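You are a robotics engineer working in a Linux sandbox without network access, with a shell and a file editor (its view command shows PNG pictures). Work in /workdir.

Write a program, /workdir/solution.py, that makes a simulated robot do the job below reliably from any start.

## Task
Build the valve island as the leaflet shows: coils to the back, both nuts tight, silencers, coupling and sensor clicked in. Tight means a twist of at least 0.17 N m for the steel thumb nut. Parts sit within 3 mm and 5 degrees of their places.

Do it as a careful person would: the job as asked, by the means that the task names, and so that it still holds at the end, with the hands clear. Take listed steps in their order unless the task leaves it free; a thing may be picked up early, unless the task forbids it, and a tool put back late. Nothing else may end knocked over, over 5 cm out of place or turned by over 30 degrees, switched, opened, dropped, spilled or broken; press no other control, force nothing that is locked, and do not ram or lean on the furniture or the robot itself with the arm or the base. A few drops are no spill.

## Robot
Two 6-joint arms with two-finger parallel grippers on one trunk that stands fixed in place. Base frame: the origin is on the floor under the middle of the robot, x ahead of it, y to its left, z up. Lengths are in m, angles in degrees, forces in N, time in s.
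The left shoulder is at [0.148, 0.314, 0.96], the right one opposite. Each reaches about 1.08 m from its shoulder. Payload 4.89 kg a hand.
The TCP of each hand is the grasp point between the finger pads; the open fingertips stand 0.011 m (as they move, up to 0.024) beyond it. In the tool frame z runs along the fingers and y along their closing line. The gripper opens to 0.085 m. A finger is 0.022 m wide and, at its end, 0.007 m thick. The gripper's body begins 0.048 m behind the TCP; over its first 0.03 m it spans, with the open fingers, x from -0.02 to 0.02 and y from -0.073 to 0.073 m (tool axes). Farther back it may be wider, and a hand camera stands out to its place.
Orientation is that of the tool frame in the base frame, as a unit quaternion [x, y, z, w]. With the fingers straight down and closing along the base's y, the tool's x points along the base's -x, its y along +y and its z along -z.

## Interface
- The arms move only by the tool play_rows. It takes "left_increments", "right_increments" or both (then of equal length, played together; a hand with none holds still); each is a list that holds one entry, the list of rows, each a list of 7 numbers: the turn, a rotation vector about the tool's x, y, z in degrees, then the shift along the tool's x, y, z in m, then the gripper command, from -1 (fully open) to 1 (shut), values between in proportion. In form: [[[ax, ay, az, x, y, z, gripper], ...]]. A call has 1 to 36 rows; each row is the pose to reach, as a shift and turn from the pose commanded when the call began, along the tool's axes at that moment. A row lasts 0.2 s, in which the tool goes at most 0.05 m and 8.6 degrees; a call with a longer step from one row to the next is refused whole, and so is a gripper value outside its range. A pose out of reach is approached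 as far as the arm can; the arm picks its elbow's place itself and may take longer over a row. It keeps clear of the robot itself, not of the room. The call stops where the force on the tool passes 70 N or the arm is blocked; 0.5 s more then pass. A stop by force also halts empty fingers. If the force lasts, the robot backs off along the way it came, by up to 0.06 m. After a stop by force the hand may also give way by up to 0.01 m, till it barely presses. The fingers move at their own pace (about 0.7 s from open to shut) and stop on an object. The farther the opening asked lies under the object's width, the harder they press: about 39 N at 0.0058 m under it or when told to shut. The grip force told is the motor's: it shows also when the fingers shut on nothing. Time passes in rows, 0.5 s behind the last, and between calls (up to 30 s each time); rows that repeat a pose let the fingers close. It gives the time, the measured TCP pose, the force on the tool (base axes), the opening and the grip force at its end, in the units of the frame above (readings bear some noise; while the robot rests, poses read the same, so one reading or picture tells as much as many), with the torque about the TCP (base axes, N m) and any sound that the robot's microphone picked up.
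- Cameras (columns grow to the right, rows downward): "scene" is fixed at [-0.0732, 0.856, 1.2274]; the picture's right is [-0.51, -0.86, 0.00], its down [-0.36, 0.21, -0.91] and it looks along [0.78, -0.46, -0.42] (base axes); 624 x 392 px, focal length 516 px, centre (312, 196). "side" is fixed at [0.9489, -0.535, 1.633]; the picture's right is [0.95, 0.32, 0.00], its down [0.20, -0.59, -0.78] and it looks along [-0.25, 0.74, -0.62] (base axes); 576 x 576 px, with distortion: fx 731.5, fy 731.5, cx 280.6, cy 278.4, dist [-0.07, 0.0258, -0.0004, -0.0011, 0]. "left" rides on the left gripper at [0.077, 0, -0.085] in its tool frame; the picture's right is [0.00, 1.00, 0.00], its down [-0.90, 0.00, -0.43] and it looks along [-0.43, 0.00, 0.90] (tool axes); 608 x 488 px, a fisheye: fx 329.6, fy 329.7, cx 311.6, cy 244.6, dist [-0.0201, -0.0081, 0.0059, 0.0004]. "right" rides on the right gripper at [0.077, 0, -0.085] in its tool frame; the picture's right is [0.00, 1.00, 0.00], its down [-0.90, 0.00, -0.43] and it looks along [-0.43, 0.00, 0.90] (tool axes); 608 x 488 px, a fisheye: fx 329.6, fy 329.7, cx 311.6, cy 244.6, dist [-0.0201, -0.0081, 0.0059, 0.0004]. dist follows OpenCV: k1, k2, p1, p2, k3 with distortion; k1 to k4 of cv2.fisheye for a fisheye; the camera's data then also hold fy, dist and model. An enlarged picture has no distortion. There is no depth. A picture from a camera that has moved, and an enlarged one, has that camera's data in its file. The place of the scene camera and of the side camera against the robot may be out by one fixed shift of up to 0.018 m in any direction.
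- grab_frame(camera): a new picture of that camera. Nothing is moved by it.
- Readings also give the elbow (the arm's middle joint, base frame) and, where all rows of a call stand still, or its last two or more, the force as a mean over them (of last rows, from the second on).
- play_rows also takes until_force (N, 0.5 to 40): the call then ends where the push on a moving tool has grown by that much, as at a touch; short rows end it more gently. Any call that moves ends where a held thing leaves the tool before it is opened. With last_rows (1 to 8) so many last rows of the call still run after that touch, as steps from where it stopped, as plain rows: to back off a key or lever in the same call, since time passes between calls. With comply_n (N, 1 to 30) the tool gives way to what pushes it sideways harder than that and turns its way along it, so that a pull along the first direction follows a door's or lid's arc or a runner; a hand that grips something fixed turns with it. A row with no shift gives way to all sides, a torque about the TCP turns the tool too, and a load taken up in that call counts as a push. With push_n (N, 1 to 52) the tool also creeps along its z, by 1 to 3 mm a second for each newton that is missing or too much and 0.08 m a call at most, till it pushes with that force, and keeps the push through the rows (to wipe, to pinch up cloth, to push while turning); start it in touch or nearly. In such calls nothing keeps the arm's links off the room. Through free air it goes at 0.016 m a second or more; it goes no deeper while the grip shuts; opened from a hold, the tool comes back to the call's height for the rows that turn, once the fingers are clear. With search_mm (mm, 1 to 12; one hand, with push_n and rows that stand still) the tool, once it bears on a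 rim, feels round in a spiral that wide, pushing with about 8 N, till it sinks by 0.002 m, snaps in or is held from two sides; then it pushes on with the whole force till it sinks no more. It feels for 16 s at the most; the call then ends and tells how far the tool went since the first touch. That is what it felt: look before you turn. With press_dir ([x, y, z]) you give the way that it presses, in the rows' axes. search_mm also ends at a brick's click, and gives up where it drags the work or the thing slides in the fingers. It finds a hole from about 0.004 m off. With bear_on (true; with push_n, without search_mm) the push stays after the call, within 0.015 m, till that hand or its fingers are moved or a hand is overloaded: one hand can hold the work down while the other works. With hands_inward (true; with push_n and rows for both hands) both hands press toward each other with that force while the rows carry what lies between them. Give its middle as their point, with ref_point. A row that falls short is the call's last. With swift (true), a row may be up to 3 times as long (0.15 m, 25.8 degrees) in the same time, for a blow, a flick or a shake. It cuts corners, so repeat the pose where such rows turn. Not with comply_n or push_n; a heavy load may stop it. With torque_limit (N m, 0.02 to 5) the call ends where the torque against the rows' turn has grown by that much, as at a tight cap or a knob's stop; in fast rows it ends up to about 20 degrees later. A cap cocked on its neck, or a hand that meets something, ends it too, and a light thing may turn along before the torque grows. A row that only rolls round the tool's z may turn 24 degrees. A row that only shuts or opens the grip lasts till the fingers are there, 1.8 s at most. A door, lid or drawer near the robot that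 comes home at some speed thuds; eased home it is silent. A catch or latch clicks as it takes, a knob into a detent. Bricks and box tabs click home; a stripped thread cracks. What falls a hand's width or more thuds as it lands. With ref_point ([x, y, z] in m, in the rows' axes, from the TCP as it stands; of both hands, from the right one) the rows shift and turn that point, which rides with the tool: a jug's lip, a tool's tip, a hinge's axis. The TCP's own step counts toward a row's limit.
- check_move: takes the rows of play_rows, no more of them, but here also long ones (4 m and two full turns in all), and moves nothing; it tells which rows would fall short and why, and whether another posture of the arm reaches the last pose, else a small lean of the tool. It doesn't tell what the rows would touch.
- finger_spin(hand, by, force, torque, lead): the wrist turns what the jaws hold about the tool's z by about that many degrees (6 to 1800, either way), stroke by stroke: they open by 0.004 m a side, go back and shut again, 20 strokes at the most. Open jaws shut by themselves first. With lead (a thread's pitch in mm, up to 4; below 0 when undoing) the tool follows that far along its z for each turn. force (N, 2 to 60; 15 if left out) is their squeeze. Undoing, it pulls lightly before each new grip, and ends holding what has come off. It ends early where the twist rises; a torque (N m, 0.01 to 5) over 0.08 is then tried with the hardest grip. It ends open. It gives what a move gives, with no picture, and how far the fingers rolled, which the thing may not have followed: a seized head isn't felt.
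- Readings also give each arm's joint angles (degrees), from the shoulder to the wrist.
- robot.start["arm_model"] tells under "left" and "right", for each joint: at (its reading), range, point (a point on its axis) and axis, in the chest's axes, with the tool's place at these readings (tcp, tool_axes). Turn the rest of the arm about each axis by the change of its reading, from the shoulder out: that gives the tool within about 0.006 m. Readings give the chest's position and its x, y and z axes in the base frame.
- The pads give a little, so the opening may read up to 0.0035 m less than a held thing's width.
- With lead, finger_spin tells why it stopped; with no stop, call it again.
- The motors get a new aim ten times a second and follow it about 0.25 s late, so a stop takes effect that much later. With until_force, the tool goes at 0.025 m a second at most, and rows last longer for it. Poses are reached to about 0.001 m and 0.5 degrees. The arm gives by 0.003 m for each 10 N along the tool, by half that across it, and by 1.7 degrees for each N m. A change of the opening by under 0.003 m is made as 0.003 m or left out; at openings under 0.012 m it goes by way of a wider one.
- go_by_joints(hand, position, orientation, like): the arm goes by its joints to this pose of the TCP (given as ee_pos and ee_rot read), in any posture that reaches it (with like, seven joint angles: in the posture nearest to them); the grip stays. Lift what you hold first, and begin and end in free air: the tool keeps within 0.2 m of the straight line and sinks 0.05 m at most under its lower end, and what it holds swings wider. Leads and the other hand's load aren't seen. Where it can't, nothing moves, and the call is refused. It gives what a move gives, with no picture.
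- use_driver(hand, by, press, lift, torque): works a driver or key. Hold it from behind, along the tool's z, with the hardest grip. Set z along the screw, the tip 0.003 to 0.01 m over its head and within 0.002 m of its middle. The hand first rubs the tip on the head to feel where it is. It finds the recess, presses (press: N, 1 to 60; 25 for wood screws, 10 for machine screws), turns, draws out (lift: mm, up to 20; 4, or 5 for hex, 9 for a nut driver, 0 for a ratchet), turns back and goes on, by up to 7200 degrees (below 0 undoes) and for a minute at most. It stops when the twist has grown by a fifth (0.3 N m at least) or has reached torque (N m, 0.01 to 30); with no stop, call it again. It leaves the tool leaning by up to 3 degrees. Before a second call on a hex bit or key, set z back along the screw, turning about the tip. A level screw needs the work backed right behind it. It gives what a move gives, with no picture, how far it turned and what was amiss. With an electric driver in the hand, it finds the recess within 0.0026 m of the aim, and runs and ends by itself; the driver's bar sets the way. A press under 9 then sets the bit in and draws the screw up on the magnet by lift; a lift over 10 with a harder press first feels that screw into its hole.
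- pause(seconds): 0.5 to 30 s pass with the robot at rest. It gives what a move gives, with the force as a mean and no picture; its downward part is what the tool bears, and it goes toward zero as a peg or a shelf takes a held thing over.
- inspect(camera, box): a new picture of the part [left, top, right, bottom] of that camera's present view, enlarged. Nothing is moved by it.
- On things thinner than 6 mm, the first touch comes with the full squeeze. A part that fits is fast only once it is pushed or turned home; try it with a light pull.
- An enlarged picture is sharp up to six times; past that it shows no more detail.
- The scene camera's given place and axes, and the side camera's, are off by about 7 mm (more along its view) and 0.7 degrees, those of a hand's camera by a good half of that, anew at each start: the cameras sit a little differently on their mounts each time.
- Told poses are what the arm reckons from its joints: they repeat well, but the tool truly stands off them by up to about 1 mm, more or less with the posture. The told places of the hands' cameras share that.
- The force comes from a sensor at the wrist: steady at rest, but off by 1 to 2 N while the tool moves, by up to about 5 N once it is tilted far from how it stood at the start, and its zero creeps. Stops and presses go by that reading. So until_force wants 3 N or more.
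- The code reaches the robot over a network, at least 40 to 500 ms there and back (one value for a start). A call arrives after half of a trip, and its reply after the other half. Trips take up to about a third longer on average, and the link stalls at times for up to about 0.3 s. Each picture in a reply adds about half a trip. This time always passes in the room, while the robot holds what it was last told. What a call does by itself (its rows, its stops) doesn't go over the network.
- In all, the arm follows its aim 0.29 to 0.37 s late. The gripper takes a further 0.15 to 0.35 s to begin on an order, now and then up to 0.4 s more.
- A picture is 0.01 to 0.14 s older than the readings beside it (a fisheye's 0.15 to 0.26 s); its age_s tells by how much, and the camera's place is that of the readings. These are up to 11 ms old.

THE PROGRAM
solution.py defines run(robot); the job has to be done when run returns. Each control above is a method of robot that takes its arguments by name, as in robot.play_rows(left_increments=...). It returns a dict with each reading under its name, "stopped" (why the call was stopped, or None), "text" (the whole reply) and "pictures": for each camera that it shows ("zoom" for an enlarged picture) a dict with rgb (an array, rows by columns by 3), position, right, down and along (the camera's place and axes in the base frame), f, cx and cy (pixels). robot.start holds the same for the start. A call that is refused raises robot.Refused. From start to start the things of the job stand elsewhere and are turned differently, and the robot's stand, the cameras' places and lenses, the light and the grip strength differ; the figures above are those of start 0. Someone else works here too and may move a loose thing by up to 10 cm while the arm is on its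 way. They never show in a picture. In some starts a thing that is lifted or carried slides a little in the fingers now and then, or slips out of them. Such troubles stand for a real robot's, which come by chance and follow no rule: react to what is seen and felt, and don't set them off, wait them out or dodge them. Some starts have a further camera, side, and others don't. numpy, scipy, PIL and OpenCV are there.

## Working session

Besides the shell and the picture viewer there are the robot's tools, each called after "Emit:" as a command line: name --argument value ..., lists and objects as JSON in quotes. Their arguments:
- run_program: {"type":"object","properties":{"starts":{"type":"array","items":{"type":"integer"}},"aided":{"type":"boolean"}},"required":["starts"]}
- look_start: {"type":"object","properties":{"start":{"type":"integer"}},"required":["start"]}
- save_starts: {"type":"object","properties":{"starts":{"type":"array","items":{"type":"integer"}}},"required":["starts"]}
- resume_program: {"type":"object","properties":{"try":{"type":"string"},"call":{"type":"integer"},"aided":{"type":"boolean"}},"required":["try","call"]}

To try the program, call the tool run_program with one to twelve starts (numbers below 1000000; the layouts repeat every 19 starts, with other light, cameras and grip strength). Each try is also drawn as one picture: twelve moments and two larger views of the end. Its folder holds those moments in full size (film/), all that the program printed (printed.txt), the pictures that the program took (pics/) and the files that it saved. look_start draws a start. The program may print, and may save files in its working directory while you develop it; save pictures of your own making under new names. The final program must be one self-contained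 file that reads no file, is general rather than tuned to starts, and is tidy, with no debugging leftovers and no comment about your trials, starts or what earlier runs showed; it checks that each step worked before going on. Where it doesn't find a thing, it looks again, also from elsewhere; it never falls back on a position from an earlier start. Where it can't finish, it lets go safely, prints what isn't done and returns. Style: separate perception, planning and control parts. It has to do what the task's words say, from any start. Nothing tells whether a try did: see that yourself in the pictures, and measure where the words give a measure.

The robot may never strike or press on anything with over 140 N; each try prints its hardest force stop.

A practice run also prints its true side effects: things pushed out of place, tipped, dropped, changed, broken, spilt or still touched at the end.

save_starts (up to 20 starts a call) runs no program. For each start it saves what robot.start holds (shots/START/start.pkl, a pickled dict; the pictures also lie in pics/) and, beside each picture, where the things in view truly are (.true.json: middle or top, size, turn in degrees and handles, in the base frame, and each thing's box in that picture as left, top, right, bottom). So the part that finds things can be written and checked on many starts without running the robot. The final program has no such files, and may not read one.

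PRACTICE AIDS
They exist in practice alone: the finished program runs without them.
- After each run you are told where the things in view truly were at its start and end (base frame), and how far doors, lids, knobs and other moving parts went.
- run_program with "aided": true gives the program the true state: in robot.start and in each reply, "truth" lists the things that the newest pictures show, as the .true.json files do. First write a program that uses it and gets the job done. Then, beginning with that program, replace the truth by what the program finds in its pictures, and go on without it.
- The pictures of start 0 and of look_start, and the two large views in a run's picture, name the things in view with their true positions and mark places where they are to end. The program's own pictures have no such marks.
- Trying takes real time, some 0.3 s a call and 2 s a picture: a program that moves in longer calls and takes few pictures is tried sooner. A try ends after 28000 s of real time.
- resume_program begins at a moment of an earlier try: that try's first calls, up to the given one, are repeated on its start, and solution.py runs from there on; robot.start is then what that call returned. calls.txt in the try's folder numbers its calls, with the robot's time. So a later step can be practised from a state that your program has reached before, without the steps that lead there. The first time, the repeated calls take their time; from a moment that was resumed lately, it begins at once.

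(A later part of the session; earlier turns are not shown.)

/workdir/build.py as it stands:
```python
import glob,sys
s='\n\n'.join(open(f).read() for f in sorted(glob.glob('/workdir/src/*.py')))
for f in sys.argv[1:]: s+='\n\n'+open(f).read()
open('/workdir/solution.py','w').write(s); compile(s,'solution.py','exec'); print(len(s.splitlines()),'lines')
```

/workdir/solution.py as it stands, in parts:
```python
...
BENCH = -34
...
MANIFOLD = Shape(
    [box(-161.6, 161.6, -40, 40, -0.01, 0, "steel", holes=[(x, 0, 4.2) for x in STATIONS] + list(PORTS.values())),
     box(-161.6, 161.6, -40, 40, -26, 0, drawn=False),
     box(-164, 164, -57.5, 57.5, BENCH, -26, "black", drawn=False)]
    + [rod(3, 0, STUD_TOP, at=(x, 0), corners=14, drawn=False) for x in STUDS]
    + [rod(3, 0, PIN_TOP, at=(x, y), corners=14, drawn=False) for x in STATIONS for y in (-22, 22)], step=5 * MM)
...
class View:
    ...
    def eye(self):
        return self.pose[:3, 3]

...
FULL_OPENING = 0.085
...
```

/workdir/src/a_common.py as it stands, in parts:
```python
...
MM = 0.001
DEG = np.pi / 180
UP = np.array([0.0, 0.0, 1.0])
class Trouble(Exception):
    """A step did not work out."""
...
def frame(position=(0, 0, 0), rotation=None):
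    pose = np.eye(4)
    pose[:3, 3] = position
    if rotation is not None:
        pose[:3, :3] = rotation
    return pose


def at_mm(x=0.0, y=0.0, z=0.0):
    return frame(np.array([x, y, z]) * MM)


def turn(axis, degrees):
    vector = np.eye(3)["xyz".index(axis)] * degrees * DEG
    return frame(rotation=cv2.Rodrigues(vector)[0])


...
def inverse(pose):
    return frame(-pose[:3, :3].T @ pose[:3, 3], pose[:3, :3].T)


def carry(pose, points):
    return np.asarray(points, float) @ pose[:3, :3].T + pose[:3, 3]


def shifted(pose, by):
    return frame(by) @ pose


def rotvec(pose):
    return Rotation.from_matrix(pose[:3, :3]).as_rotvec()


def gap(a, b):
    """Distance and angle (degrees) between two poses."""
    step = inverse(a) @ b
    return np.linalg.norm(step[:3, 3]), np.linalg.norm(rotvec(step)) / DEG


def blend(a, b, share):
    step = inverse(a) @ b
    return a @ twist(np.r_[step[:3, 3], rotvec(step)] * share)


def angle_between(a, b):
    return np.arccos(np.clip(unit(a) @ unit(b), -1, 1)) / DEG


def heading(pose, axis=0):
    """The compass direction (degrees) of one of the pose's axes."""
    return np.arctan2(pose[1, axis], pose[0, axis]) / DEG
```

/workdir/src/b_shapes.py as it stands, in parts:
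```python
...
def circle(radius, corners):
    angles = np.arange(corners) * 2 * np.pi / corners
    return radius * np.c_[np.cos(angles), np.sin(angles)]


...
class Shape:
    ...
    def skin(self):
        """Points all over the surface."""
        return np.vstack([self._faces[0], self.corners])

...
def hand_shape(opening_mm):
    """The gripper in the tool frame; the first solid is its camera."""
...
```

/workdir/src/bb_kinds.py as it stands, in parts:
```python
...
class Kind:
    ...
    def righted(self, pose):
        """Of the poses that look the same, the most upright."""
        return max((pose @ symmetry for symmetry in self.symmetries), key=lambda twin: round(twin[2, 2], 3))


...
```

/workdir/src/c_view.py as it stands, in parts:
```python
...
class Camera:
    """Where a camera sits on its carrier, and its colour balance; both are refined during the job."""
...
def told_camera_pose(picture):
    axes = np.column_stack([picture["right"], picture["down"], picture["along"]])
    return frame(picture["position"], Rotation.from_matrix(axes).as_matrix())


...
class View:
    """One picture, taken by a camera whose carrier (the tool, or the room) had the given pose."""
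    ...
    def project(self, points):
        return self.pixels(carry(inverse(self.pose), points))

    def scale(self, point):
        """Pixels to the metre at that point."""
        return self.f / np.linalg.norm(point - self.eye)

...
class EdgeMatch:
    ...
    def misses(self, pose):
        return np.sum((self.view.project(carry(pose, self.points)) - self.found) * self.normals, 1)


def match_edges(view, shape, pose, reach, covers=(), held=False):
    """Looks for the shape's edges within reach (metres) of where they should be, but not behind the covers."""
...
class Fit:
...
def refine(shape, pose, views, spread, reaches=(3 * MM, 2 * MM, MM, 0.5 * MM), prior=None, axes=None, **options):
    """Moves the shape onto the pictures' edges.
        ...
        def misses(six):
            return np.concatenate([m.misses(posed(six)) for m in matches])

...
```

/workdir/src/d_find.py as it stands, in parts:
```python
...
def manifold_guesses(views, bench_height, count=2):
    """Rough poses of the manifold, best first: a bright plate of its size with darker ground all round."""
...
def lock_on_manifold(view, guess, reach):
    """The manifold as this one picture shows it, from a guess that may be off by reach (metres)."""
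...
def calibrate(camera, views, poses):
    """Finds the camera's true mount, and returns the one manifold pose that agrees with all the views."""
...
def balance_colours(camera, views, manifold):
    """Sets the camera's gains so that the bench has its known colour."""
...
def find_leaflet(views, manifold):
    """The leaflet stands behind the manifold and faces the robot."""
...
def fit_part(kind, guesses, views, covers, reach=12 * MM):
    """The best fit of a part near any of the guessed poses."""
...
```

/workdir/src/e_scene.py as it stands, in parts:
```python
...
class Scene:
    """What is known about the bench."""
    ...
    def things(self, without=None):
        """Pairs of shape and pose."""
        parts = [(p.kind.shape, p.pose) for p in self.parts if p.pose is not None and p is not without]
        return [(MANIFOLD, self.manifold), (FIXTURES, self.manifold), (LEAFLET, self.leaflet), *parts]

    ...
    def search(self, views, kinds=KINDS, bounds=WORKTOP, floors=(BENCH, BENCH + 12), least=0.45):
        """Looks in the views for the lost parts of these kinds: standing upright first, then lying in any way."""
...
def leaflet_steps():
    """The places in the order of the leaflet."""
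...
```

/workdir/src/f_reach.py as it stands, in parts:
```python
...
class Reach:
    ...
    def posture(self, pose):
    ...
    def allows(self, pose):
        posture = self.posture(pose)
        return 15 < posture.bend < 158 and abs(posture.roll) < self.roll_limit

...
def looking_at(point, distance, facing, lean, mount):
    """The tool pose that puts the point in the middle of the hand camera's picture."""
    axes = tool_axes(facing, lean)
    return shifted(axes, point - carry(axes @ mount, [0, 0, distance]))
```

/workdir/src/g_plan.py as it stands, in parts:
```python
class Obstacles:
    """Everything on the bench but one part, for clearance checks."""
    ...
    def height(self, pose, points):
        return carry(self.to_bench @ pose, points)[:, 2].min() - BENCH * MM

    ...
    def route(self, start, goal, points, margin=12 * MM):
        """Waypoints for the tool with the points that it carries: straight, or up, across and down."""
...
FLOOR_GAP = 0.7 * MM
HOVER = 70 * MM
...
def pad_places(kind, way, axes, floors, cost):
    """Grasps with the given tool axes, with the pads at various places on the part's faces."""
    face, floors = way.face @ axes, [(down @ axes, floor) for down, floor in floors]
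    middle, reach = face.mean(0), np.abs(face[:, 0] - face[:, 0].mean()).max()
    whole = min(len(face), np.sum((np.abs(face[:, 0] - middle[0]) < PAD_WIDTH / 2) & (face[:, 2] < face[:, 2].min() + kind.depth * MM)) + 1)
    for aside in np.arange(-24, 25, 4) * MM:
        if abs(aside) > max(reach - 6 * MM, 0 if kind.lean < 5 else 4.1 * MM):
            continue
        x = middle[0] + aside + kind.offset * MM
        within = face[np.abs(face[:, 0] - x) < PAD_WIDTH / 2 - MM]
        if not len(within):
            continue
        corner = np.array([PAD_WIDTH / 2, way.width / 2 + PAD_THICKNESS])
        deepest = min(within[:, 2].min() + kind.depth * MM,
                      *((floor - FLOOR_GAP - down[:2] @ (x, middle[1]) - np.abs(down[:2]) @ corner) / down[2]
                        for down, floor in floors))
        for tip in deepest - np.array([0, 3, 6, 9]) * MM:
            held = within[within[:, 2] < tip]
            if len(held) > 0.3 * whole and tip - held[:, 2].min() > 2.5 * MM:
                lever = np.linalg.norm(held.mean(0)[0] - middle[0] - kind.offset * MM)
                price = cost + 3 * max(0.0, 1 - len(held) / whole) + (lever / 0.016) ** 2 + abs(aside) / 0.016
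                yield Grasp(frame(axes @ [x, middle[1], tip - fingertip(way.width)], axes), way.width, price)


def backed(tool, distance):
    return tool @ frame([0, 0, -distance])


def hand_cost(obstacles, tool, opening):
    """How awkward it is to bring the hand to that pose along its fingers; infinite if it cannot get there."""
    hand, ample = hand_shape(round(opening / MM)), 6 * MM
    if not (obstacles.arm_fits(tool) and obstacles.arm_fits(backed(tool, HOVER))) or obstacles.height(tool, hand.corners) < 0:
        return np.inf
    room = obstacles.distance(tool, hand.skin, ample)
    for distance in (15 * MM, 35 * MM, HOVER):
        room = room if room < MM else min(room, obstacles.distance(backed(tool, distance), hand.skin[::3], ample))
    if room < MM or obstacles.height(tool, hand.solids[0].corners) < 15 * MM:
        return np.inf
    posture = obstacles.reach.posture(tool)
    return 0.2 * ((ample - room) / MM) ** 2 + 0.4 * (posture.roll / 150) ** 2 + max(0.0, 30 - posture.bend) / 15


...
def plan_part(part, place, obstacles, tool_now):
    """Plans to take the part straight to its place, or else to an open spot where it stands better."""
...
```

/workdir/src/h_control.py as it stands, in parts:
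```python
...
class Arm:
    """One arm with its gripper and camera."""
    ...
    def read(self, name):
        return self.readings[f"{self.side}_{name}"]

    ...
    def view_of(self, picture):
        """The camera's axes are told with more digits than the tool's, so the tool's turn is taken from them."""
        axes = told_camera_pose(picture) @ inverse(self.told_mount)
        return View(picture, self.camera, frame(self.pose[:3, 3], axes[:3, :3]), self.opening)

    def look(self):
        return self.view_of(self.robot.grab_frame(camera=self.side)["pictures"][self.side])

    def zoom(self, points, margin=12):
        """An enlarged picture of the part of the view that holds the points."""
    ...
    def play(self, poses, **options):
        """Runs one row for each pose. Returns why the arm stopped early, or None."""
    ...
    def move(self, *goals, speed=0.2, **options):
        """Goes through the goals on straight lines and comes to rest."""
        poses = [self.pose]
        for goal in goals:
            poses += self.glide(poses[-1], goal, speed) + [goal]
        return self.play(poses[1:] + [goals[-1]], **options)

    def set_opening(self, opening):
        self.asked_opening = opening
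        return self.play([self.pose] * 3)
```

```bash
cd /workdir && for f in dev/lib.py dev/r1.py dev/log.py dev/det.py dev/plan.py; do echo "### $f"; cat $f; done
```

```text
### dev/lib.py
import glob,pickle,sys,time,json
for _f in sorted(glob.glob('/workdir/src/*.py')): exec(compile(open(_f).read(),_f,'exec'))
np.set_printoptions(precision=2,suppress=True,linewidth=200)
def draw(view,items,im=None,k=1):
    im=cv2.resize(view.rgb[...,::-1],None,fx=k,fy=k,interpolation=cv2.INTER_CUBIC) if im is None else im
    im=im.copy()
    for it in items:
        shape,pose=it[:2]; col=it[2] if len(it)>2 else (255,0,255)
        _,uv,n,_=outline(view,shape,pose)
        for u in uv:
            if np.abs(u).max()<5000: cv2.circle(im,tuple(np.round(((u+.5)*k-.5)*8).astype(int)),7,col,-1,cv2.LINE_AA,3)
    return im
def tile(ims,cols,path,size=None):
    if size: ims=[cv2.resize(i,None,fx=size/max(i.shape[:2]),fy=size/max(i.shape[:2]),interpolation=cv2.INTER_AREA) for i in ims]
    H=max(i.shape[0] for i in ims);W=max(i.shape[1] for i in ims)
    ims=[cv2.copyMakeBorder(i,0,H-i.shape[0],0,W-i.shape[1],0) for i in ims]
    while len(ims)%cols: ims.append(ims[0]*0)
    cv2.imwrite(path,np.vstack([np.hstack(ims[i:i+cols]) for i in range(0,len(ims),cols)]))
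def desc(T):
    return f"{T[:3,3]*1000} yaw {np.degrees(np.arctan2(T[1,0],T[0,0])):.2f} tilt {angle_between(T[:3,2],UP):.2f}"
def truth_of(start):
    out=[]
    for f in sorted(glob.glob(f'/workdir/shots/{start%19}/**/*.true.json',recursive=True)):
        t=json.load(open(f)); t=t if isinstance(t,list) else t.get('things',t)
        for x in t:
            if not any(y['name']==x['name'] and np.allclose(y['centre'],x['centre'],atol=2e-3) for y in out): out.append(x)
    return out
def survey_of(d):
    s=pickle.load(open(d+'/survey.pkl','rb')); cam=Camera(s['mount'])
    return s['M'],cam,[View(p,cam,c,o) for p,c,o in s['views']],truth_of(int(d.split('start')[-1]))
TRUTH_NAME={'gasket':'valve gasket','hold-down bar':'hold down bar','thumb nut':'steel thumb nut','silencer':'exhaust silencer','sensor':'pressure sensor','coupling':'supply coupling'}
def truth_err(kind,pose,T):
    c=carry(pose,kind.shape.centre); ts=[t for t in T if t['name']==TRUTH_NAME.get(kind.name,kind.name)]
    if not ts: return None,np.full(3,np.nan)
    t=min(ts,key=lambda t:np.linalg.norm(c-t['centre'])); return t,(c-t['centre'])*1000
def crop_fit(view,shape,pose,covers=(),held=False,size=300,pad=1.25,dots=True):
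    uv=view.project(carry(pose,shape.corners)); c=(uv.max(0)+uv.min(0))/2; h=np.ptp(uv,axis=0).max()/2*pad+4; k=size/2/h
    A=np.array([[k,0,size/2-k*c[0]],[0,k,size/2-k*c[1]]])
    im=cv2.warpAffine(np.ascontiguousarray(view.rgb[...,::-1]),A,(size,size),flags=cv2.INTER_CUBIC)
    if dots:
        m=match_edges(view,shape,pose,0.5*MM,covers,held); sc=view.scale(carry(pose,shape.centre))
        ok=(np.abs(m.misses(pose))<max(1,.45*MM*sc))&(m.weights>0.15)
        for u,o in zip(view.project(carry(pose,m.points)),ok):
            cv2.circle(im,tuple(np.round((A@np.r_[u,1])*8).astype(int)),8,(255,255,0) if o else (255,0,255),-1,cv2.LINE_AA,3)
    return im
def truth_pose(kind,t):
    R=turn('z',t['yaw']); return shifted(R,np.array(t['centre'])-carry(R,kind.shape.centre))
### dev/r1.py
def run(robot):
    arm=Arm(robot,'left'); other=Arm(robot,'right')
    views=[]
    for n,p in robot.start['pictures'].items():
        views.append({'left':arm,'right':other}[n].view_of(p) if n in('left','right') else View(p,Camera(told_camera_pose(p)),np.eye(4)))
    M=manifold_guesses(views,0.72)[0]
    other.move(frame([0.42,-0.14,1.14],other.pose[:3,:3]))
    V=[];P=[]
    for i,(f,l,d) in enumerate(((0,0,.31),(-90,-15,.3),(0,-25,.24),(90,-15,.3),(0,22,.29))):
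        arm.move(looking_at(M[:3,3],d,heading(M,1)+f,l,arm.camera.mount))
        v=arm.zoom(carry(M,MANIFOLD.solids[0].corners),margin=25)
        fit=lock_on_manifold(v,M,30*MM if i==0 else 20*MM); dbg(desc(fit.pose),round(fit.support,2),v.f)
        V.append(v);P.append(fit.pose)
        if i==0: M=frame(fit.pose[:3,3])@turn('z',heading(fit.pose))
    M=calibrate(arm.camera,V,P); print('M',desc(M))
    S=[]
    for x,y,l in ((-300,-70,-15),(-290,170,0),(-100,120,0),(100,120,0),(290,170,0),(300,-70,-15),(100,-90,-20),(-100,-90,-20)):
        for dl in range(0,40,5):
            T=looking_at(carry(M,np.array([x,y,BENCH])*MM),0.31,heading(M,1),l+dl,arm.camera.mount)
            if arm.reach.allows(T): break
        arm.move(T); S.append(arm.look())
    _pk.dump(dict(M=M,mount=arm.camera.mount,views=[(v.picture,v.carrier,v.opening) for v in V+S],truth=robot.truth),open('survey.pkl','wb'))
### dev/log.py
import pickle as _pk, time as _time, sys as _sys, traceback as _tb
LOG=[]; _TXT=[]
def dbg(*a):
    s=' '.join(str(x) for x in a); _TXT.append(s)
    if globals().get('ECHO'): print('  |',s)
def desc(T):
    return f"{np.round(T[:3,3]*1000,1)} yaw {heading(T):.1f} tilt {angle_between(T[:3,2],UP):.1f}"
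def _strip(r):
    r=dict(r); r['pictures']={n:{k:(x if k!='rgb' else int(np.asarray(x,np.int64).sum())) for k,x in p.items()} for n,p in (r.get('pictures') or {}).items()}
    return r
class Recorder:
    def __init__(s,robot):
        s._r=robot; s.start=robot.start; s.Refused=robot.Refused; LOG.append(('start',{},_strip(robot.start))); s.truth=robot.start.get('truth')
    def __getattr__(s,name):
        f=getattr(s._r,name)
        def call(**k):
            try: r=f(**k)
            except s.Refused as e:
                LOG.append((name,k,str(e))); dbg('REFUSED',name,e); raise
            LOG.append((name,k,_strip(r)))
            if r.get('truth'): s.truth=r['truth']
            if r.get('stopped') or 'sound' in r or name not in('play_rows','inspect','grab_frame'):
                dbg(f'   #{len(LOG)-1}',name,{a:b for a,b in k.items() if 'incr' not in a},'->',r.get('stopped'),{a:b for a,b in r.items() if a not in('stopped','text','pictures','truth') and not a.startswith(('right_','chest','left_joint','left_elbow','left_ee_rot'))})
            return r
        return call
_real_run=run
def run(robot):
    np.set_printoptions(precision=2,suppress=True,linewidth=200)
    try: _real_run(Recorder(robot))
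    finally:
        if not globals().get('REPLAY'):
            _pk.dump(LOG,open('log.pkl','wb')); open('dbg.txt','w').write('\n'.join(_TXT)+'\n')
### dev/det.py
exec(open('/workdir/dev/lib.py').read())
for d in sys.argv[1:]:
    M,cam,V,T=survey_of(d); V=V[5:]; balance_colours(cam,V,M); t0=time.time()
    L=find_leaflet(V,M); print(d,'leaflet',desc(inverse(M)@L.pose),round(L.support,2),round(L.colour,2),round(time.time()-t0,1))
    known=[(MANIFOLD,M),(FIXTURES,M),(LEAFLET,L.pose)]; top=TopView(V,M,WORKTOP); P=[]
    for k in KINDS:
        t0=time.time(); fits=search(k,k.rests[:1],top,(BENCH,BENCH+12),known,k.count)
        if len(fits)<k.count or fits[k.count-1].rating<0.55: fits=search(k,k.rests,top,(BENCH,BENCH+12),known,k.count)
        s=''
        for i,f in enumerate(fits[:k.count+1]):
            t,e=truth_err(k,f.pose,T)
            s+=f" |{'*' if i>=k.count else ''}{f.rating:.2f} s{f.support:.2f} c{f.colour:.2f} e{np.linalg.norm(e):.0f}"+(f" t{angle_between(f.pose[:3,2],UP):.0f}/{t['tilt']}" if i<k.count and t else '')
            if i<k.count: known.append((k.shape,f.pose)); P.append((k.name,f.pose))
        print(f'  {k.name[:8]:8} {time.time()-t0:.1f}s',s)
    pickle.dump((M,L.pose,P),open(d+'/det.pkl','wb'))
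### dev/plan.py
exec(open('/workdir/dev/lib.py').read())
st=pickle.load(open('shots/0/start.pkl','rb')); reach=Reach(st['arm_model']['left'],frame(st['chest position']))
for d in sys.argv[1:]:
    M,L,P=pickle.load(open(d+'/det.pkl','rb')); sc=Scene(M,L)
    for n,p in P:
        k=[k for k in KINDS if k.name==n][0]; sc.lost(k)[0].pose=k.righted(p)
    now=shifted(tool_axes(45),M[:3,3]+[0,0,.15]); print(d)
    for pl in leaflet_steps():
        t0=time.time(); part=[p for p in sc.parts if p.kind is pl.kind and not p.place][0]; ob=Obstacles(sc,reach,part)
        try: plan=plan_part(part,pl,ob,now)
        except Trouble as e: print('   ',pl.name,e,time.time()-t0); part.pose=M@pl.pose; part.place=pl; continue
        a,b=part.pose@plan.grasp.tool,plan.goal@plan.grasp.tool; g=plan.grasp
        print(f"   {pl.name:14} {time.time()-t0:4.1f}s cost {plan.cost:.1f}/{g.cost:.1f} w{g.width*1000:.0f} o{plan.opening*1000:.0f} lean {angle_between(a[:3,2],-UP):.0f}/{angle_between(b[:3,2],-UP):.0f} tip {carry(g.tool,[0,0,fingertip(g.width)])*1000} face {heading(inverse(M)@b):.0f} {'' if plan.final else 'STAGE'}")
        part.pose=M@pl.pose; part.place=pl
```

View /workdir/start0/pics/000_side.png

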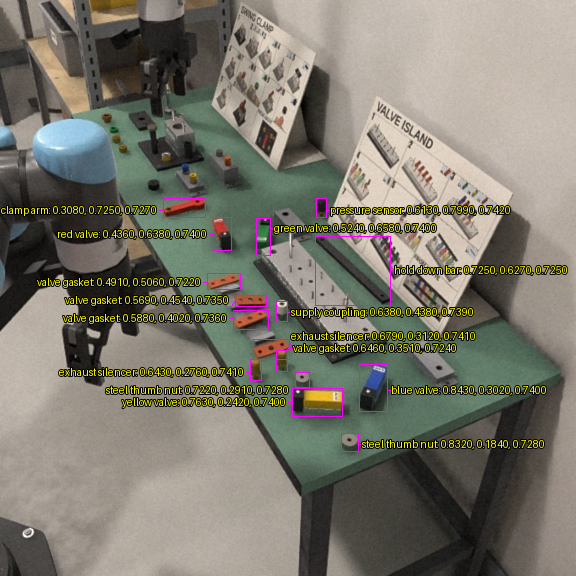

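```bash
cd /workdir && python3 - <<'E'
import re
p='src/g_plan.py'; s=open(p).read()
old=s[s.index("    room = obstacles.distance(tool, hand.skin, ample)\n"):s.index("    posture = obstacles.reach.posture(tool)\n    return 0.2")]
new='''    if obstacles.distance(tool, hand.skin, MM) < 0.2 * MM or obstacles.height(tool, hand.solids[0].corners) < 15 * MM:
        return np.inf
    room = obstacles.distance(shifted(tool, UP * (ample - FLOOR_GAP)), hand.skin, ample)
    for distance in (15 * MM, 35 * MM, HOVER):
        room = room if room < MM else min(room, obstacles.distance(backed(tool, distance), hand.skin[::3], ample))
    if room < MM:
        return np.inf
'''
s=s.replace(old,new)
s=s.replace("if abs(aside) > max(reach - 6 * MM, 0 if kind.lean < 5 else 4.1 * MM):","if abs(aside) > max(reach - 6 * MM, 0):")
open(p,'w').write(s)
E
ls runs; head -c 600 shots/0/*.true.json 2>/dev/null | head -30; ls shots/0; (time python3 dev/plan.py runs/008_start190 runs/007_start1 runs/007_start4 runs/007_start6 runs/007_start9) 2>&1 | cut -c1-130
```

```text
002_start0
003_start0
004_start0
005_start0
006_start1
006_start4
006_start6
006_start9
007_start1
007_start4
007_start6
007_start9
008_start190
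008_start192
008_start193
008_start195
008_start197
008_start198
008_start200
008_start201
008_start202
008_start203
pics
start.pkl
runs/008_start190
   gasket 1        0.3s cost 1.8/1.3 w62 o74 lean 0/0 tip [0.  0.  0.7] face 180 
   gasket 2        0.1s cost 0.4/0.3 w22 o34 lean 0/0 tip [ 0.  -0.   0.7] face -90 
   gasket 3        0.1s cost 1.8/1.4 w62 o74 lean 10/0 tip [0.   0.   0.74] face 180 
   gasket 4        0.7s cost 2.4/1.9 w22 o34 lean 14/20 tip [ 0.   -5.15  4.46] face -90 
   blue valve      0.4s cost 1.0/0.4 w21 o33 lean 11/10 tip [ 0.   -0.03 16.84] face -90 
   red valve       0.3s cost 0.8/0.3 w21 o33 lean 1/0 tip [ 0.  0. 15.] face -90 
   yellow valve    0.2s cost 0.8/0.3 w21 o33 lean 0/0 tip [ 0.  0. 15.] face 90 
   green valve     0.2s cost 0.6/0.4 w21 o33 lean 11/10 tip [ 0.   -0.03 16.84] face -90 
   back silencer   0.2s cost 0.2/0.2 w16 o28 lean 0/0 tip [ 0.  0. 22.] face -120 
   front silencer  0.2s cost 0.3/0.2 w16 o28 lean 0/0 tip [ 0.  0. 22.] face 180 
   sensor          0.3s cost 0.4/0.2 w21 o33 lean 0/0 tip [ 0.  0. 24.] face -60 
   coupling        0.6s cost 0.2/0.2 w19 o31 lean 0/0 tip [ 0.  0. 21.] face -120 
   hold-down bar   0.4s cost 0.8/0.4 w18 o30 lean 10/10 tip [-18.9    0.     8.52] face 180 
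   left nut        0.2s cost 0.3/0.2 w24 o36 lean 0/0 tip [0. 0. 4.] face -90 
   right nut       0.1s cost 0.3/0.2 w24 o36 lean 0/0 tip [0. 0. 4.] face -105 
runs/007_start1
   gasket 1        0.2s cost 1.7/1.3 w62 o74 lean 0/1 tip [-0.02  0.    0.89] face 180 
   gasket 2        0.1s cost 1.1/0.8 w22 o34 lean 10/10 tip [0.   4.17 2.61] face -90 
   gasket 3        0.1s cost 0.4/0.3 w22 o34 lean 0/0 tip [ 0.  -0.   0.7] face -90 
   gasket 4        0.4s cost 1.7/1.3 w62 o74 lean 4/0 tip [0.  0.  0.7] face 180 
   blue valve      0.3s cost 0.9/0.4 w21 o33 lean 10/10 tip [ 0.   -0.03 16.84] face -90 
   red valve       0.2s cost 0.7/0.3 w21 o33 lean 0/0 tip [ 0.  0. 15.] face -90 
   yellow valve    0.3s cost 1.6/0.4 w21 o33 lean 7/0 tip [ 0.  0. 15.] face 90 
   green valve     0.1s cost 0.4/0.4 w21 o33 lean 10/10 tip [ 0.    0.03 16.84] face -90 
   back silencer   0.2s cost 0.2/0.2 w16 o28 lean 0/0 tip [ 0.  0. 22.] face -120 
   front silencer  0.2s cost 0.3/0.2 w16 o28 lean 0/0 tip [ 0.  0. 22.] face 180 
   sensor          0.2s cost 0.2/0.2 w21 o33 lean 0/0 tip [ 0.  0. 24.] face -60 
   coupling        0.2s cost 0.2/0.2 w19 o31 lean 0/0 tip [ 0.  0. 21.] face -120 
   hold-down bar   8.0s cost 10.4/9.6 w18 o30 lean 40/40 tip [57.15  0.    7.77] face -45 STAGE
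   left nut        0.2s cost 0.3/0.2 w24 o36 lean 0/0 tip [0. 0. 4.] face -90 
   right nut       0.1s cost 0.3/0.2 w24 o36 lean 0/0 tip [0. 0. 4.] face -105 
runs/007_start4
   gasket 1        0.7s cost 2.9/2.8 w22 o34 lean 10/10 tip [ 0.   16.35  2.61] face -90 
   gasket 2        0.0s cost 0.4/0.3 w22 o34 lean 1/0 tip [ 0.   -0.    0.81] face -90 
   gasket 3        0.5s cost 2.0/1.9 w22 o34 lean 1/4 tip [ 0.   16.08  1.47] face -90 
   gasket 4        0.5s cost 1.7/1.3 w62 o74 lean 1/1 tip [-0.02  0.    0.89] face 180 
   blue valve      0.1s cost 0.5/0.4 w21 o33 lean 10/10 tip [ 0.    0.03 16.84] face -90 
   red valve       0.1s cost 0.4/0.3 w21 o33 lean 0/0 tip [ 0.  0. 15.] face -90 
   yellow valve    0.2s cost 0.9/0.3 w21 o33 lean 0/0 tip [ 0.  0. 15.] face 90 
   green valve     0.1s cost 0.5/0.4 w21 o33 lean 10/10 tip [ 0.   -0.03 16.84] face -90 
   back silencer   0.4s cost 0.2/0.2 w16 o28 lean 0/0 tip [ 0.  0. 22.] face -120 
   front silencer  1.7s cost 3.2/1.9 w16 o28 lean 10/10 tip [-0.43  0.25 30.79] face 180 
   sensor          0.2s cost 0.2/0.2 w21 o33 lean 0/0 tip [ 0.  0. 24.] face -60 
   coupling        0.2s cost 0.2/0.2 w19 o31 lean 0/0 tip [ 0.  0. 21.] face -120 
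    hold-down bar the hand cannot get at the hold-down bar 4.611518383026123
   left nut        0.1s cost 0.3/0.2 w24 o36 lean 0/0 tip [0. 0. 4.] face -90 
   right nut       0.1s cost 0.6/0.2 w24 o36 lean 0/0 tip [0. 0. 4.] face -90 
runs/007_start6
   gasket 1        0.5s cost 1.7/1.3 w62 o74 lean 0/0 tip [0.  0.  0.7] face -180 
   gasket 2        0.0s cost 0.6/0.5 w22 o34 lean 14/10 tip [0.   0.11 2.61] face -90 
   gasket 3        0.0s cost 0.9/0.7 w22 o34 lean 19/10 tip [0.   0.11 2.61] face -90 
   gasket 4        0.5s cost 1.7/1.3 w62 o74 lean 0/0 tip [0.  0.  0.7] face -180 
   blue valve      0.3s cost 1.0/0.4 w21 o33 lean 10/10 tip [ 0.   -0.03 16.84] face -90 
   red valve       0.1s cost 0.4/0.3 w21 o33 lean 0/0 tip [ 0.  0. 15.] face -90 
   yellow valve    0.2s cost 0.9/0.3 w21 o33 lean 0/0 tip [ 0.  0. 15.] face 90 
   green valve     0.2s cost 0.9/0.4 w21 o33 lean 11/10 tip [ 0.   -0.03 16.84] face -90 
   back silencer   0.2s cost 0.2/0.2 w16 o28 lean 0/0 tip [ 0.  0. 22.] face -120 
   front silencer  0.2s cost 0.2/0.2 w16 o28 lean 0/0 tip [ 0.  0. 22.] face 180 
   sensor          0.2s cost 0.2/0.2 w21 o33 lean 0/0 tip [ 0.  0. 24.] face -60 
   coupling        0.0s cost 9.7/9.5 w19 o31 lean 43/50 tip [ 0.   -1.23 27.97] face -0 
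   hold-down bar   0.7s cost 1.6/1.2 w18 o30 lean 10/10 tip [-25.98   0.     2.61] face -180 
   left nut        0.1s cost 0.3/0.2 w24 o36 lean 0/0 tip [0. 0. 4.] face -90 
   right nut       0.2s cost 0.3/0.2 w24 o36 lean 0/0 tip [0. 0. 4.] face -90 
runs/007_start9
   gasket 1        0.8s cost 2.1/1.7 w22 o34 lean 1/20 tip [0.   5.15 4.46] face -90 
   gasket 2        0.0s cost 0.4/0.3 w22 o34 lean 1/0 tip [ 0.   -0.    0.73] face -90 
   gasket 3        0.1s cost 0.4/0.3 w22 o34 lean 1/0 tip [ 0.  -0.   0.7] face -90 
   gasket 4        0.1s cost 4.1/3.7 w62 o74 lean 35/10 tip [-0.11  0.    2.61] face -180 
   blue valve      1.2s cost 7.2/6.5 w21 o33 lean 31/30 tip [ 0.   23.78 26.2 ] face 90 
   red valve       0.2s cost 0.8/0.3 w21 o33 lean 0/0 tip [ 0.  0. 15.] face 90 
   yellow valve    0.1s cost 0.4/0.3 w21 o33 lean 0/0 tip [ 0.  0. 15.] face -90 
   green valve     0.1s cost 0.5/0.4 w21 o33 lean 10/10 tip [ 0.   -0.03 16.84] face -90 
   back silencer   0.2s cost 0.2/0.2 w16 o28 lean 0/0 tip [ 0.  0. 22.] face -120 
   front silencer  0.2s cost 0.3/0.2 w16 o28 lean 0/0 tip [ 0.  0. 22.] face 180 
   sensor          0.2s cost 0.2/0.2 w21 o33 lean 0/0 tip [ 0.  0. 24.] face -60 
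    coupling the hand cannot get at the coupling 7.666234970092773
   hold-down bar   0.7s cost 1.6/0.4 w18 o30 lean 10/10 tip [-18.9    0.     8.52] face -180 
   left nut        0.1s cost 0.3/0.2 w24 o36 lean 0/0 tip [0. 0. 4.] face -105 
   right nut       0.1s cost 0.3/0.2 w24 o36 lean 0/0 tip [0. 0. 4.] face -105 

real	0m40.418s
user	0m40.476s
sys	0m0.080s
```

```bash
cd /workdir && cat >> src/h_control.py <<'E'

    def feel(self, goal, force, gently=12 * MM, **options):
        """Goes straight to the goal, slowly over the last stretch, and stops at a touch. Tells whether it touched."""
        start = self.pose
        length = max(gap(start, goal)[0], 0.1 * MM)
        left = np.r_[np.arange(length - 5 * MM, gently, -5 * MM), np.arange(min(length, gently) - 1.5 * MM, 0, -1.5 * MM)]
        poses = [blend(goal, start, rest / length) for rest in left]
        return self.play(poses + [goal] * 2, until_force=force, **options)
E
cat > src/i_job.py <<'E'
# ======================================================================================
# The job
# ======================================================================================

BENCH_HEIGHT = 0.72
CALIBRATION_LOOKS = ((0, 0, 0.31), (-90, -15, 0.3), (0, -25, 0.24), (90, -15, 0.3), (0, 22, 0.29))
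SURVEY_LOOKS = ((-300, -70, -15), (-290, 170, 0), (-100, 120, 0), (100, 120, 0), (290, 170, 0), (300, -70, -15),
                (100, -90, -20), (-100, -90, -20))


class Job:
    def __init__(self, robot):
        self.robot = robot
        self.arm = Arm(robot, "left")
        self.scene = None
        self.held = None        # the part in the hand
        self.in_hand = None     # its pose in the tool frame

    def find_manifold(self):
        arm, other = self.arm, Arm(self.robot, "right")
        views = [{"left": arm, "right": other}[name].view_of(picture) if name in ("left", "right")
                 else View(picture, Camera(told_camera_pose(picture)), np.eye(4))
                 for name, picture in self.robot.start["pictures"].items()]
        guess = manifold_guesses(views, BENCH_HEIGHT)[0]
        other.move(frame([0.42, -0.14, 1.14], other.pose[:3, :3]))
        views, poses = [], []
        for facing, lean, distance in CALIBRATION_LOOKS:
            arm.move(looking_at(guess[:3, 3], distance, heading(guess, 1) + facing, lean, arm.camera.mount))
            views.append(arm.zoom(carry(guess, MANIFOLD.solids[0].corners), margin=25))
            poses.append(lock_on_manifold(views[-1], guess, 20 * MM if poses else 30 * MM).pose)
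            guess = frame(poses[0][:3, 3]) @ turn("z", heading(poses[0]))
        return calibrate(arm.camera, views, poses)

    def survey(self, manifold):
        views = []
        for x, y, lean in SURVEY_LOOKS:
            point = carry(manifold, np.array([x, y, BENCH]) * MM)
            poses = [looking_at(point, 0.31, heading(manifold, 1), lean + more, self.arm.camera.mount) for more in range(0, 40, 5)]
            self.arm.move(next(pose for pose in poses if self.arm.reach.allows(pose)))
            views.append(self.arm.look())
        return views

    def get_bearings(self):
        manifold = self.find_manifold()
        views = self.survey(manifold)
        balance_colours(self.arm.camera, views, manifold)
        self.scene = Scene(manifold, find_leaflet(views, manifold).pose)
        self.scene.search(views)

    def obstacles(self, without=None):
        return Obstacles(self.scene, self.arm.reach, without)

    def body(self):
        """Points of the hand and of what it holds, in the tool frame."""
        hand = hand_shape(round(max(self.arm.opening, self.arm.asked_opening) / MM)).skin[::2]
        return np.vstack([hand, carry(self.in_hand, self.held.kind.shape.skin)]) if self.held else hand

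    def travel(self, goal):
        stopped = self.arm.move(*self.obstacles().route(self.arm.pose, goal, self.body()))
        if stopped:
            raise Trouble(stopped)

    def side_pose(self, hover, part):
        """A pose beside the hover, from which the camera sees the part from another direction."""
        obstacles, body = self.obstacles(), self.body()
        for x, y, z in ((-95, 0, -15), (0, 70, -15), (0, -70, -15), (-70, 50, -40), (-70, -50, -40), (60, 0, -30), (0, 0, -60)):
            pose = hover @ at_mm(x, y, z)
            if obstacles.room(pose, body, 15 * MM) >= 15 * MM and obstacles.height(pose, body) > 0.06:
                return pose
        return hover

    def look_closely(self, part, plan):
        arm, kind = self.arm, part.kind
        hover = backed(part.pose @ plan.grasp.tool, HOVER)
        views = []
        for pose in (self.side_pose(hover, part), hover):
            self.travel(pose)
            views.append(arm.zoom(carry(part.pose, kind.shape.corners), margin=25))
        fit = fit_part(kind, [part.pose], views, self.scene.things(part), reach=6 * MM)
        dbg("close", kind.name, f"{fit.rating:.2f} s{fit.support:.2f} c{fit.colour:.2f}", desc(fit.pose), "was", desc(part.pose), true_error(self, kind, fit.pose))
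        keep(f"close", views, kind.shape, fit.pose, self.scene.things(part))
        part.pose = kind.righted(fit.pose)

    def pick(self, part, place):
        arm = self.arm
        plan = plan_part(part, place, self.obstacles(part), arm.pose)
        arm.asked_opening = plan.opening
        self.look_closely(part, plan)
        plan = plan_part(part, place, self.obstacles(part), arm.pose)
        arm.asked_opening = plan.opening
        tool = part.pose @ plan.grasp.tool
        dbg("plan", f"cost {plan.cost:.1f} w{plan.grasp.width / MM:.0f}", desc(plan.grasp.tool), plan.final)
        self.travel(backed(tool, HOVER))
        touched = arm.feel(tool, 4)
        dbg("at", touched, (inverse(tool) @ arm.pose)[:3, 3] / MM, gap(tool, arm.pose)[1], arm.read("force"))
        arm.set_opening(0)
        dbg("shut", arm.opening / MM, arm.read("grip_force"), arm.read("force"), (inverse(tool) @ arm.pose)[:3, 3] / MM)
        self.held, self.in_hand, part.pose = part, inverse(arm.pose) @ part.pose, None
        arm.move(shifted(arm.pose, UP * HOVER), speed=0.1)
        dbg("lifted", arm.opening / MM, arm.read("force"))
        return plan

    def aim(self, place, goal):
        """Looks at the held part and its place; returns the tool pose that puts it there."""
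        arm, kind, scene = self.arm, self.held.kind, self.scene
        region = carry(goal, kind.shape.centre) + np.vstack([np.eye(3)[:2], -np.eye(3)[:2]]) * 0.045
        view = arm.zoom(np.vstack([carry(arm.pose @ self.in_hand, kind.shape.corners), region]))
        hand = (hand_shape(round(arm.opening / MM)), view.carrier)
        fit = refine(kind.shape, view.carrier @ self.in_hand, [view], (3, 0.5, 2, 1, 5, 1), axes=view.carrier, covers=[hand], held=True)
        moved = inverse(self.in_hand) @ inverse(view.carrier) @ fit.pose
        dbg("in hand", f"{fit.rating:.2f} s{fit.support:.2f} c{fit.colour:.2f}", moved[:3, 3] / MM, rotvec(moved) / DEG, true_error(self, kind, fit.pose))
        keep("hand", [view], kind.shape, fit.pose, [hand], True)
        self.in_hand = inverse(view.carrier) @ fit.pose
        covers = [(kind.shape, fit.pose), *scene.things()[3:]]
        base = refine(MANIFOLD, scene.manifold, [view], (1, 1, 0.5, 0.2, 0.2, 0.3), (1.5 * MM, MM, 0.5 * MM), covers=covers)
        moved = inverse(goal) @ base.pose @ inverse(scene.manifold) @ goal
        dbg("manifold", f"s{base.support:.2f} seen {base.seen:.2f}", moved[:3, 3] / MM, rotvec(moved) / DEG)
        keep("base", [view], MANIFOLD, base.pose, covers)
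        return goal @ moved @ inverse(self.in_hand)

    def put(self, place, plan):
        arm, part = self.arm, self.held
        above = UP * (place.entry + 12) * MM
        self.travel(shifted(plan.goal @ inverse(self.in_hand), above + UP * 0.03))
        arm.move(shifted(plan.goal @ inverse(self.in_hand), above))
        tool = self.aim(place, plan.goal)
        arm.move(shifted(tool, above - UP * 6 * MM))
        dbg("over", (arm.pose[:3, 3] - tool[:3, 3]) / MM, gap(tool, arm.pose)[1], arm.read("force"))
        touched = arm.feel(shifted(tool, -UP * 2 * MM), 6, gently=0.04)
        dbg("down", touched, (arm.pose[:3, 3] - tool[:3, 3]) / MM, gap(tool, arm.pose)[1], arm.read("force"))
        if part.kind.detailed:
            arm.play([arm.pose] * 8, push_n=30)
            dbg("pressed", (arm.pose[:3, 3] - tool[:3, 3]) / MM, arm.read("force"), arm.readings["text"][:300])
        if part.kind is NUTS:
            for _ in range(3):
                arm.readings = self.robot.finger_spin(hand="left", by=1800, force=15, torque=0.25, lead=1.0)
                dbg("spin", (arm.pose[:3, 3] - tool[:3, 3]) / MM, arm.readings["text"][:500])
        arm.set_opening(min(FULL_OPENING, plan.grasp.width + 2 * RELEASE_GAP))
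        self.held, part.pose, part.place = None, plan.goal, place
        arm.move(backed(arm.pose, HOVER), speed=0.1)
        view = arm.zoom(carry(part.pose, part.kind.shape.corners), margin=25)
        fit = refine(part.kind.shape, part.pose, [view], (0.5, 0.5, 5, 5, 5, 1), covers=self.scene.things(part))
        dbg("placed", f"{fit.rating:.2f}", (inverse(part.pose) @ fit.pose)[:3, 3] / MM, true_error(self, part.kind, part.pose))
        keep("placed", [view], part.kind.shape, fit.pose, self.scene.things(part))

    def build_in(self, place):
        part = next(p for p in self.scene.parts if p.kind is place.kind and not p.place)
        self.put(place, self.pick(part, place))


def run(robot):
    job = Job(robot)
    job.get_bearings()
    for place in leaflet_steps():
        job.build_in(place)
E
cat > dev/log.py <<'E'
import pickle as _pk, time as _time, sys as _sys, traceback as _tb
LOG=[]; _TXT=[]; _KEPT=[]; _SNAP={}
def dbg(*a):
    s=' '.join(str(x) for x in a); _TXT.append(s)
    if globals().get('ECHO'): print('  |',s)
def desc(T):
    return f"{np.round(T[:3,3]*1000,1)} yaw {heading(T):.1f} tilt {angle_between(T[:3,2],UP):.1f}"
_TN={'gasket':'valve gasket','hold-down bar':'hold down bar','thumb nut':'steel thumb nut','silencer':'exhaust silencer','sensor':'pressure sensor','coupling':'supply coupling'}
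def true_error(job,kind,pose):
    c=carry(pose,kind.shape.centre); ts=[t for t in (job.robot.truth or []) if t['name']==_TN.get(kind.name,kind.name)]
    if not ts: return ''
    t=min(ts,key=lambda t:np.linalg.norm(c-t['centre']))
    return f"ERR {(c-t['centre'])*1000@job.scene.manifold[:3,:3]} tyaw {t.get('yaw')} ttilt {t.get('tilt')}"
def keep(tag,views,shape,pose,covers=(),held=False):
    for v in views:
        im=np.ascontiguousarray(v.rgb[...,::-1]).copy()
        m=match_edges(v,shape,pose,0.5*MM,covers,held); sc=v.scale(carry(pose,shape.centre))
        ok=(np.abs(m.misses(pose))<max(1,.45*MM*sc))&(m.weights>0.15)
        for u,o in zip(v.project(carry(pose,m.points)),ok):
            cv2.circle(im,tuple(np.round(u*8).astype(int)),11,(255,255,0) if o else (255,0,255),-1,cv2.LINE_AA,3)
        cv2.putText(im,f'{len(LOG)-1} {tag}',(5,22),0,.8,(255,255,255),2)
        _KEPT.append(tag); cv2.imwrite(f'k{len(_KEPT):03d}_{tag}.jpg',im,[1,88])
def _strip(r):
    r=dict(r); r['pictures']={n:{k:(x if k!='rgb' else int(np.asarray(x,np.int64).sum())) for k,x in p.items()} for n,p in (r.get('pictures') or {}).items()}
    return r
class Recorder:
    def __init__(s,robot):
        s._r=robot; s.start=robot.start; s.Refused=robot.Refused; LOG.append(('start',{},_strip(robot.start))); s.truth=robot.start.get('truth'); s.t=0
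    def __getattr__(s,name):
        f=getattr(s._r,name)
        def call(**k):
            try: r=f(**k)
            except s.Refused as e:
                LOG.append((name,k,str(e))); dbg('REFUSED',name,e); raise
            LOG.append((name,k,_strip(r)))
            if r.get('truth'): s.truth=r['truth']
            s.t=r.get('time_s',s.t)
            extra={a:b for a,b in r.items() if a not in('stopped','text','pictures','truth','time_s') and not a.startswith(('right_','chest','left_'))}
            if r.get('stopped') or extra:
                dbg(f'   #{len(LOG)-1}',name,{a:b for a,b in k.items() if 'incr' not in a},'->',r.get('stopped'),extra)
            return r
        return call
def snapshot(job):
    a=job.arm; sc=job.scene
    return dict(call=len(LOG)-1,M=sc.manifold,L=sc.leaflet,parts=[(p.pose,p.place and p.place.name) for p in sc.parts],mount=a.camera.mount,gains=a.camera.gains,told=a.told_mount,
        asked=a.asked_opening,start={k:v for k,v in LOG[0][2].items() if k not in('pictures','truth','text')},lens={k:v for k,v in a.lens.items() if k!='rgb'})
_real_build=Job.build_in
def _build(job,place):
    if not globals().get('RESUME'): _SNAP[place.name]=snapshot(job)
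    dbg(f'== {place.name}  call {len(LOG)-1} t {job.robot.t:.0f} cpu {_time.process_time():.0f}')
    return _real_build(job,place)
Job.build_in=_build
_real_run=run
def run(robot):
    np.set_printoptions(precision=2,suppress=True,linewidth=200)
    try: _real_run(Recorder(robot))
    except Exception: dbg(_tb.format_exc()); raise
    finally:
        if not globals().get('REPLAY'):
            _pk.dump(LOG,open('log.pkl','wb')); _pk.dump(_SNAP,open('snap.pkl','wb')); open('dbg.txt','w').write('\n'.join(_TXT)+'\n')
E
cat > dev/e1.py <<'E'
def run(robot):
    job = Job(robot)
    job.get_bearings()
    steps = leaflet_steps()
    for i in (0,1,4,8):
        job.build_in(steps[i])
E
python3 build.py dev/e1.py dev/log.py
```

```text
1584 lines
```

Emit:
run_program --starts '[0]' --aided true

```text
start 0: the program ran to its end; ended at 213 s after 92 calls; force stops 0; side effects: none; picture: runs/009_start0/film.png
truly, at the start (base frame, m): valve gasket middle [0.491, 0.506, 0.722], turned -45.0 degrees; blue valve middle [0.843, 0.302, 0.74], turned 175.0 degrees; valve gasket middle [0.569, 0.454, 0.735], turned -49.0 degrees; red valve middle [0.436, 0.638, 0.74], turned -144.0 degrees; valve gasket middle [0.588, 0.402, 0.736], turned -40.0 degrees; yellow valve middle [0.763, 0.242, 0.74], turned 104.0 degrees; valve gasket middle [0.646, 0.351, 0.724], turned -46.0 degrees; green valve middle [0.524, 0.658, 0.74], turned 12.0 degrees; hold down bar middle [0.725, 0.627, 0.725], turned -41.0 degrees; steel thumb nut middle [0.722, 0.291, 0.728], turned 180.0 degrees; steel thumb nut middle [0.832, 0.184, 0.728], turned -105.0 degrees; exhaust silencer middle [0.643, 0.276, 0.741], turned 118.0 degrees; exhaust silencer middle [0.679,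 0.312, 0.741], turned 111.0 degrees; supply coupling middle [0.638, 0.438, 0.739], turned 138.0 degrees; pressure sensor middle [0.613, 0.799, 0.742], turned -134.0 degrees; clamp arm middle [0.308, 0.725, 0.727], turned -45.0 degrees
truly, at the end (base frame, m): valve gasket middle [0.637, 0.555, 0.756], turned -45.0 degrees; blue valve middle [0.643, 0.562, 0.778], turned -45.0 degrees; valve gasket middle [0.569, 0.454, 0.735], turned -49.0 degrees; red valve middle [0.436, 0.638, 0.74], turned -144.0 degrees; valve gasket middle [0.588, 0.402, 0.736], turned -40.0 degrees; yellow valve middle [0.763, 0.242, 0.74], turned 104.0 degrees; valve gasket middle [0.669, 0.524, 0.756], turned -45.0 degrees; green valve middle [0.524, 0.658, 0.74], turned 12.0 degrees; hold down bar middle [0.725, 0.627, 0.725], turned -41.0 degrees; steel thumb nut middle [0.722, 0.291, 0.728], turned 180.0 degrees; steel thumb nut middle [0.832, 0.184, 0.728], turned -105.0 degrees; exhaust silencer middle [0.643, 0.276, 0.741], turned 118.0 degrees; exhaust silencer middle [0.801, 0.422, 0.763], turned 86.0 degrees; supply coupling middle [0.638, 0.438, 0.739], turned 138.0 degrees; pressure sensor middle [0.613, 0.799, 0.742], turned -134.0 degrees; leaflet middle [0.834, 0.676, 0.863], turned -45.0 degrees
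```

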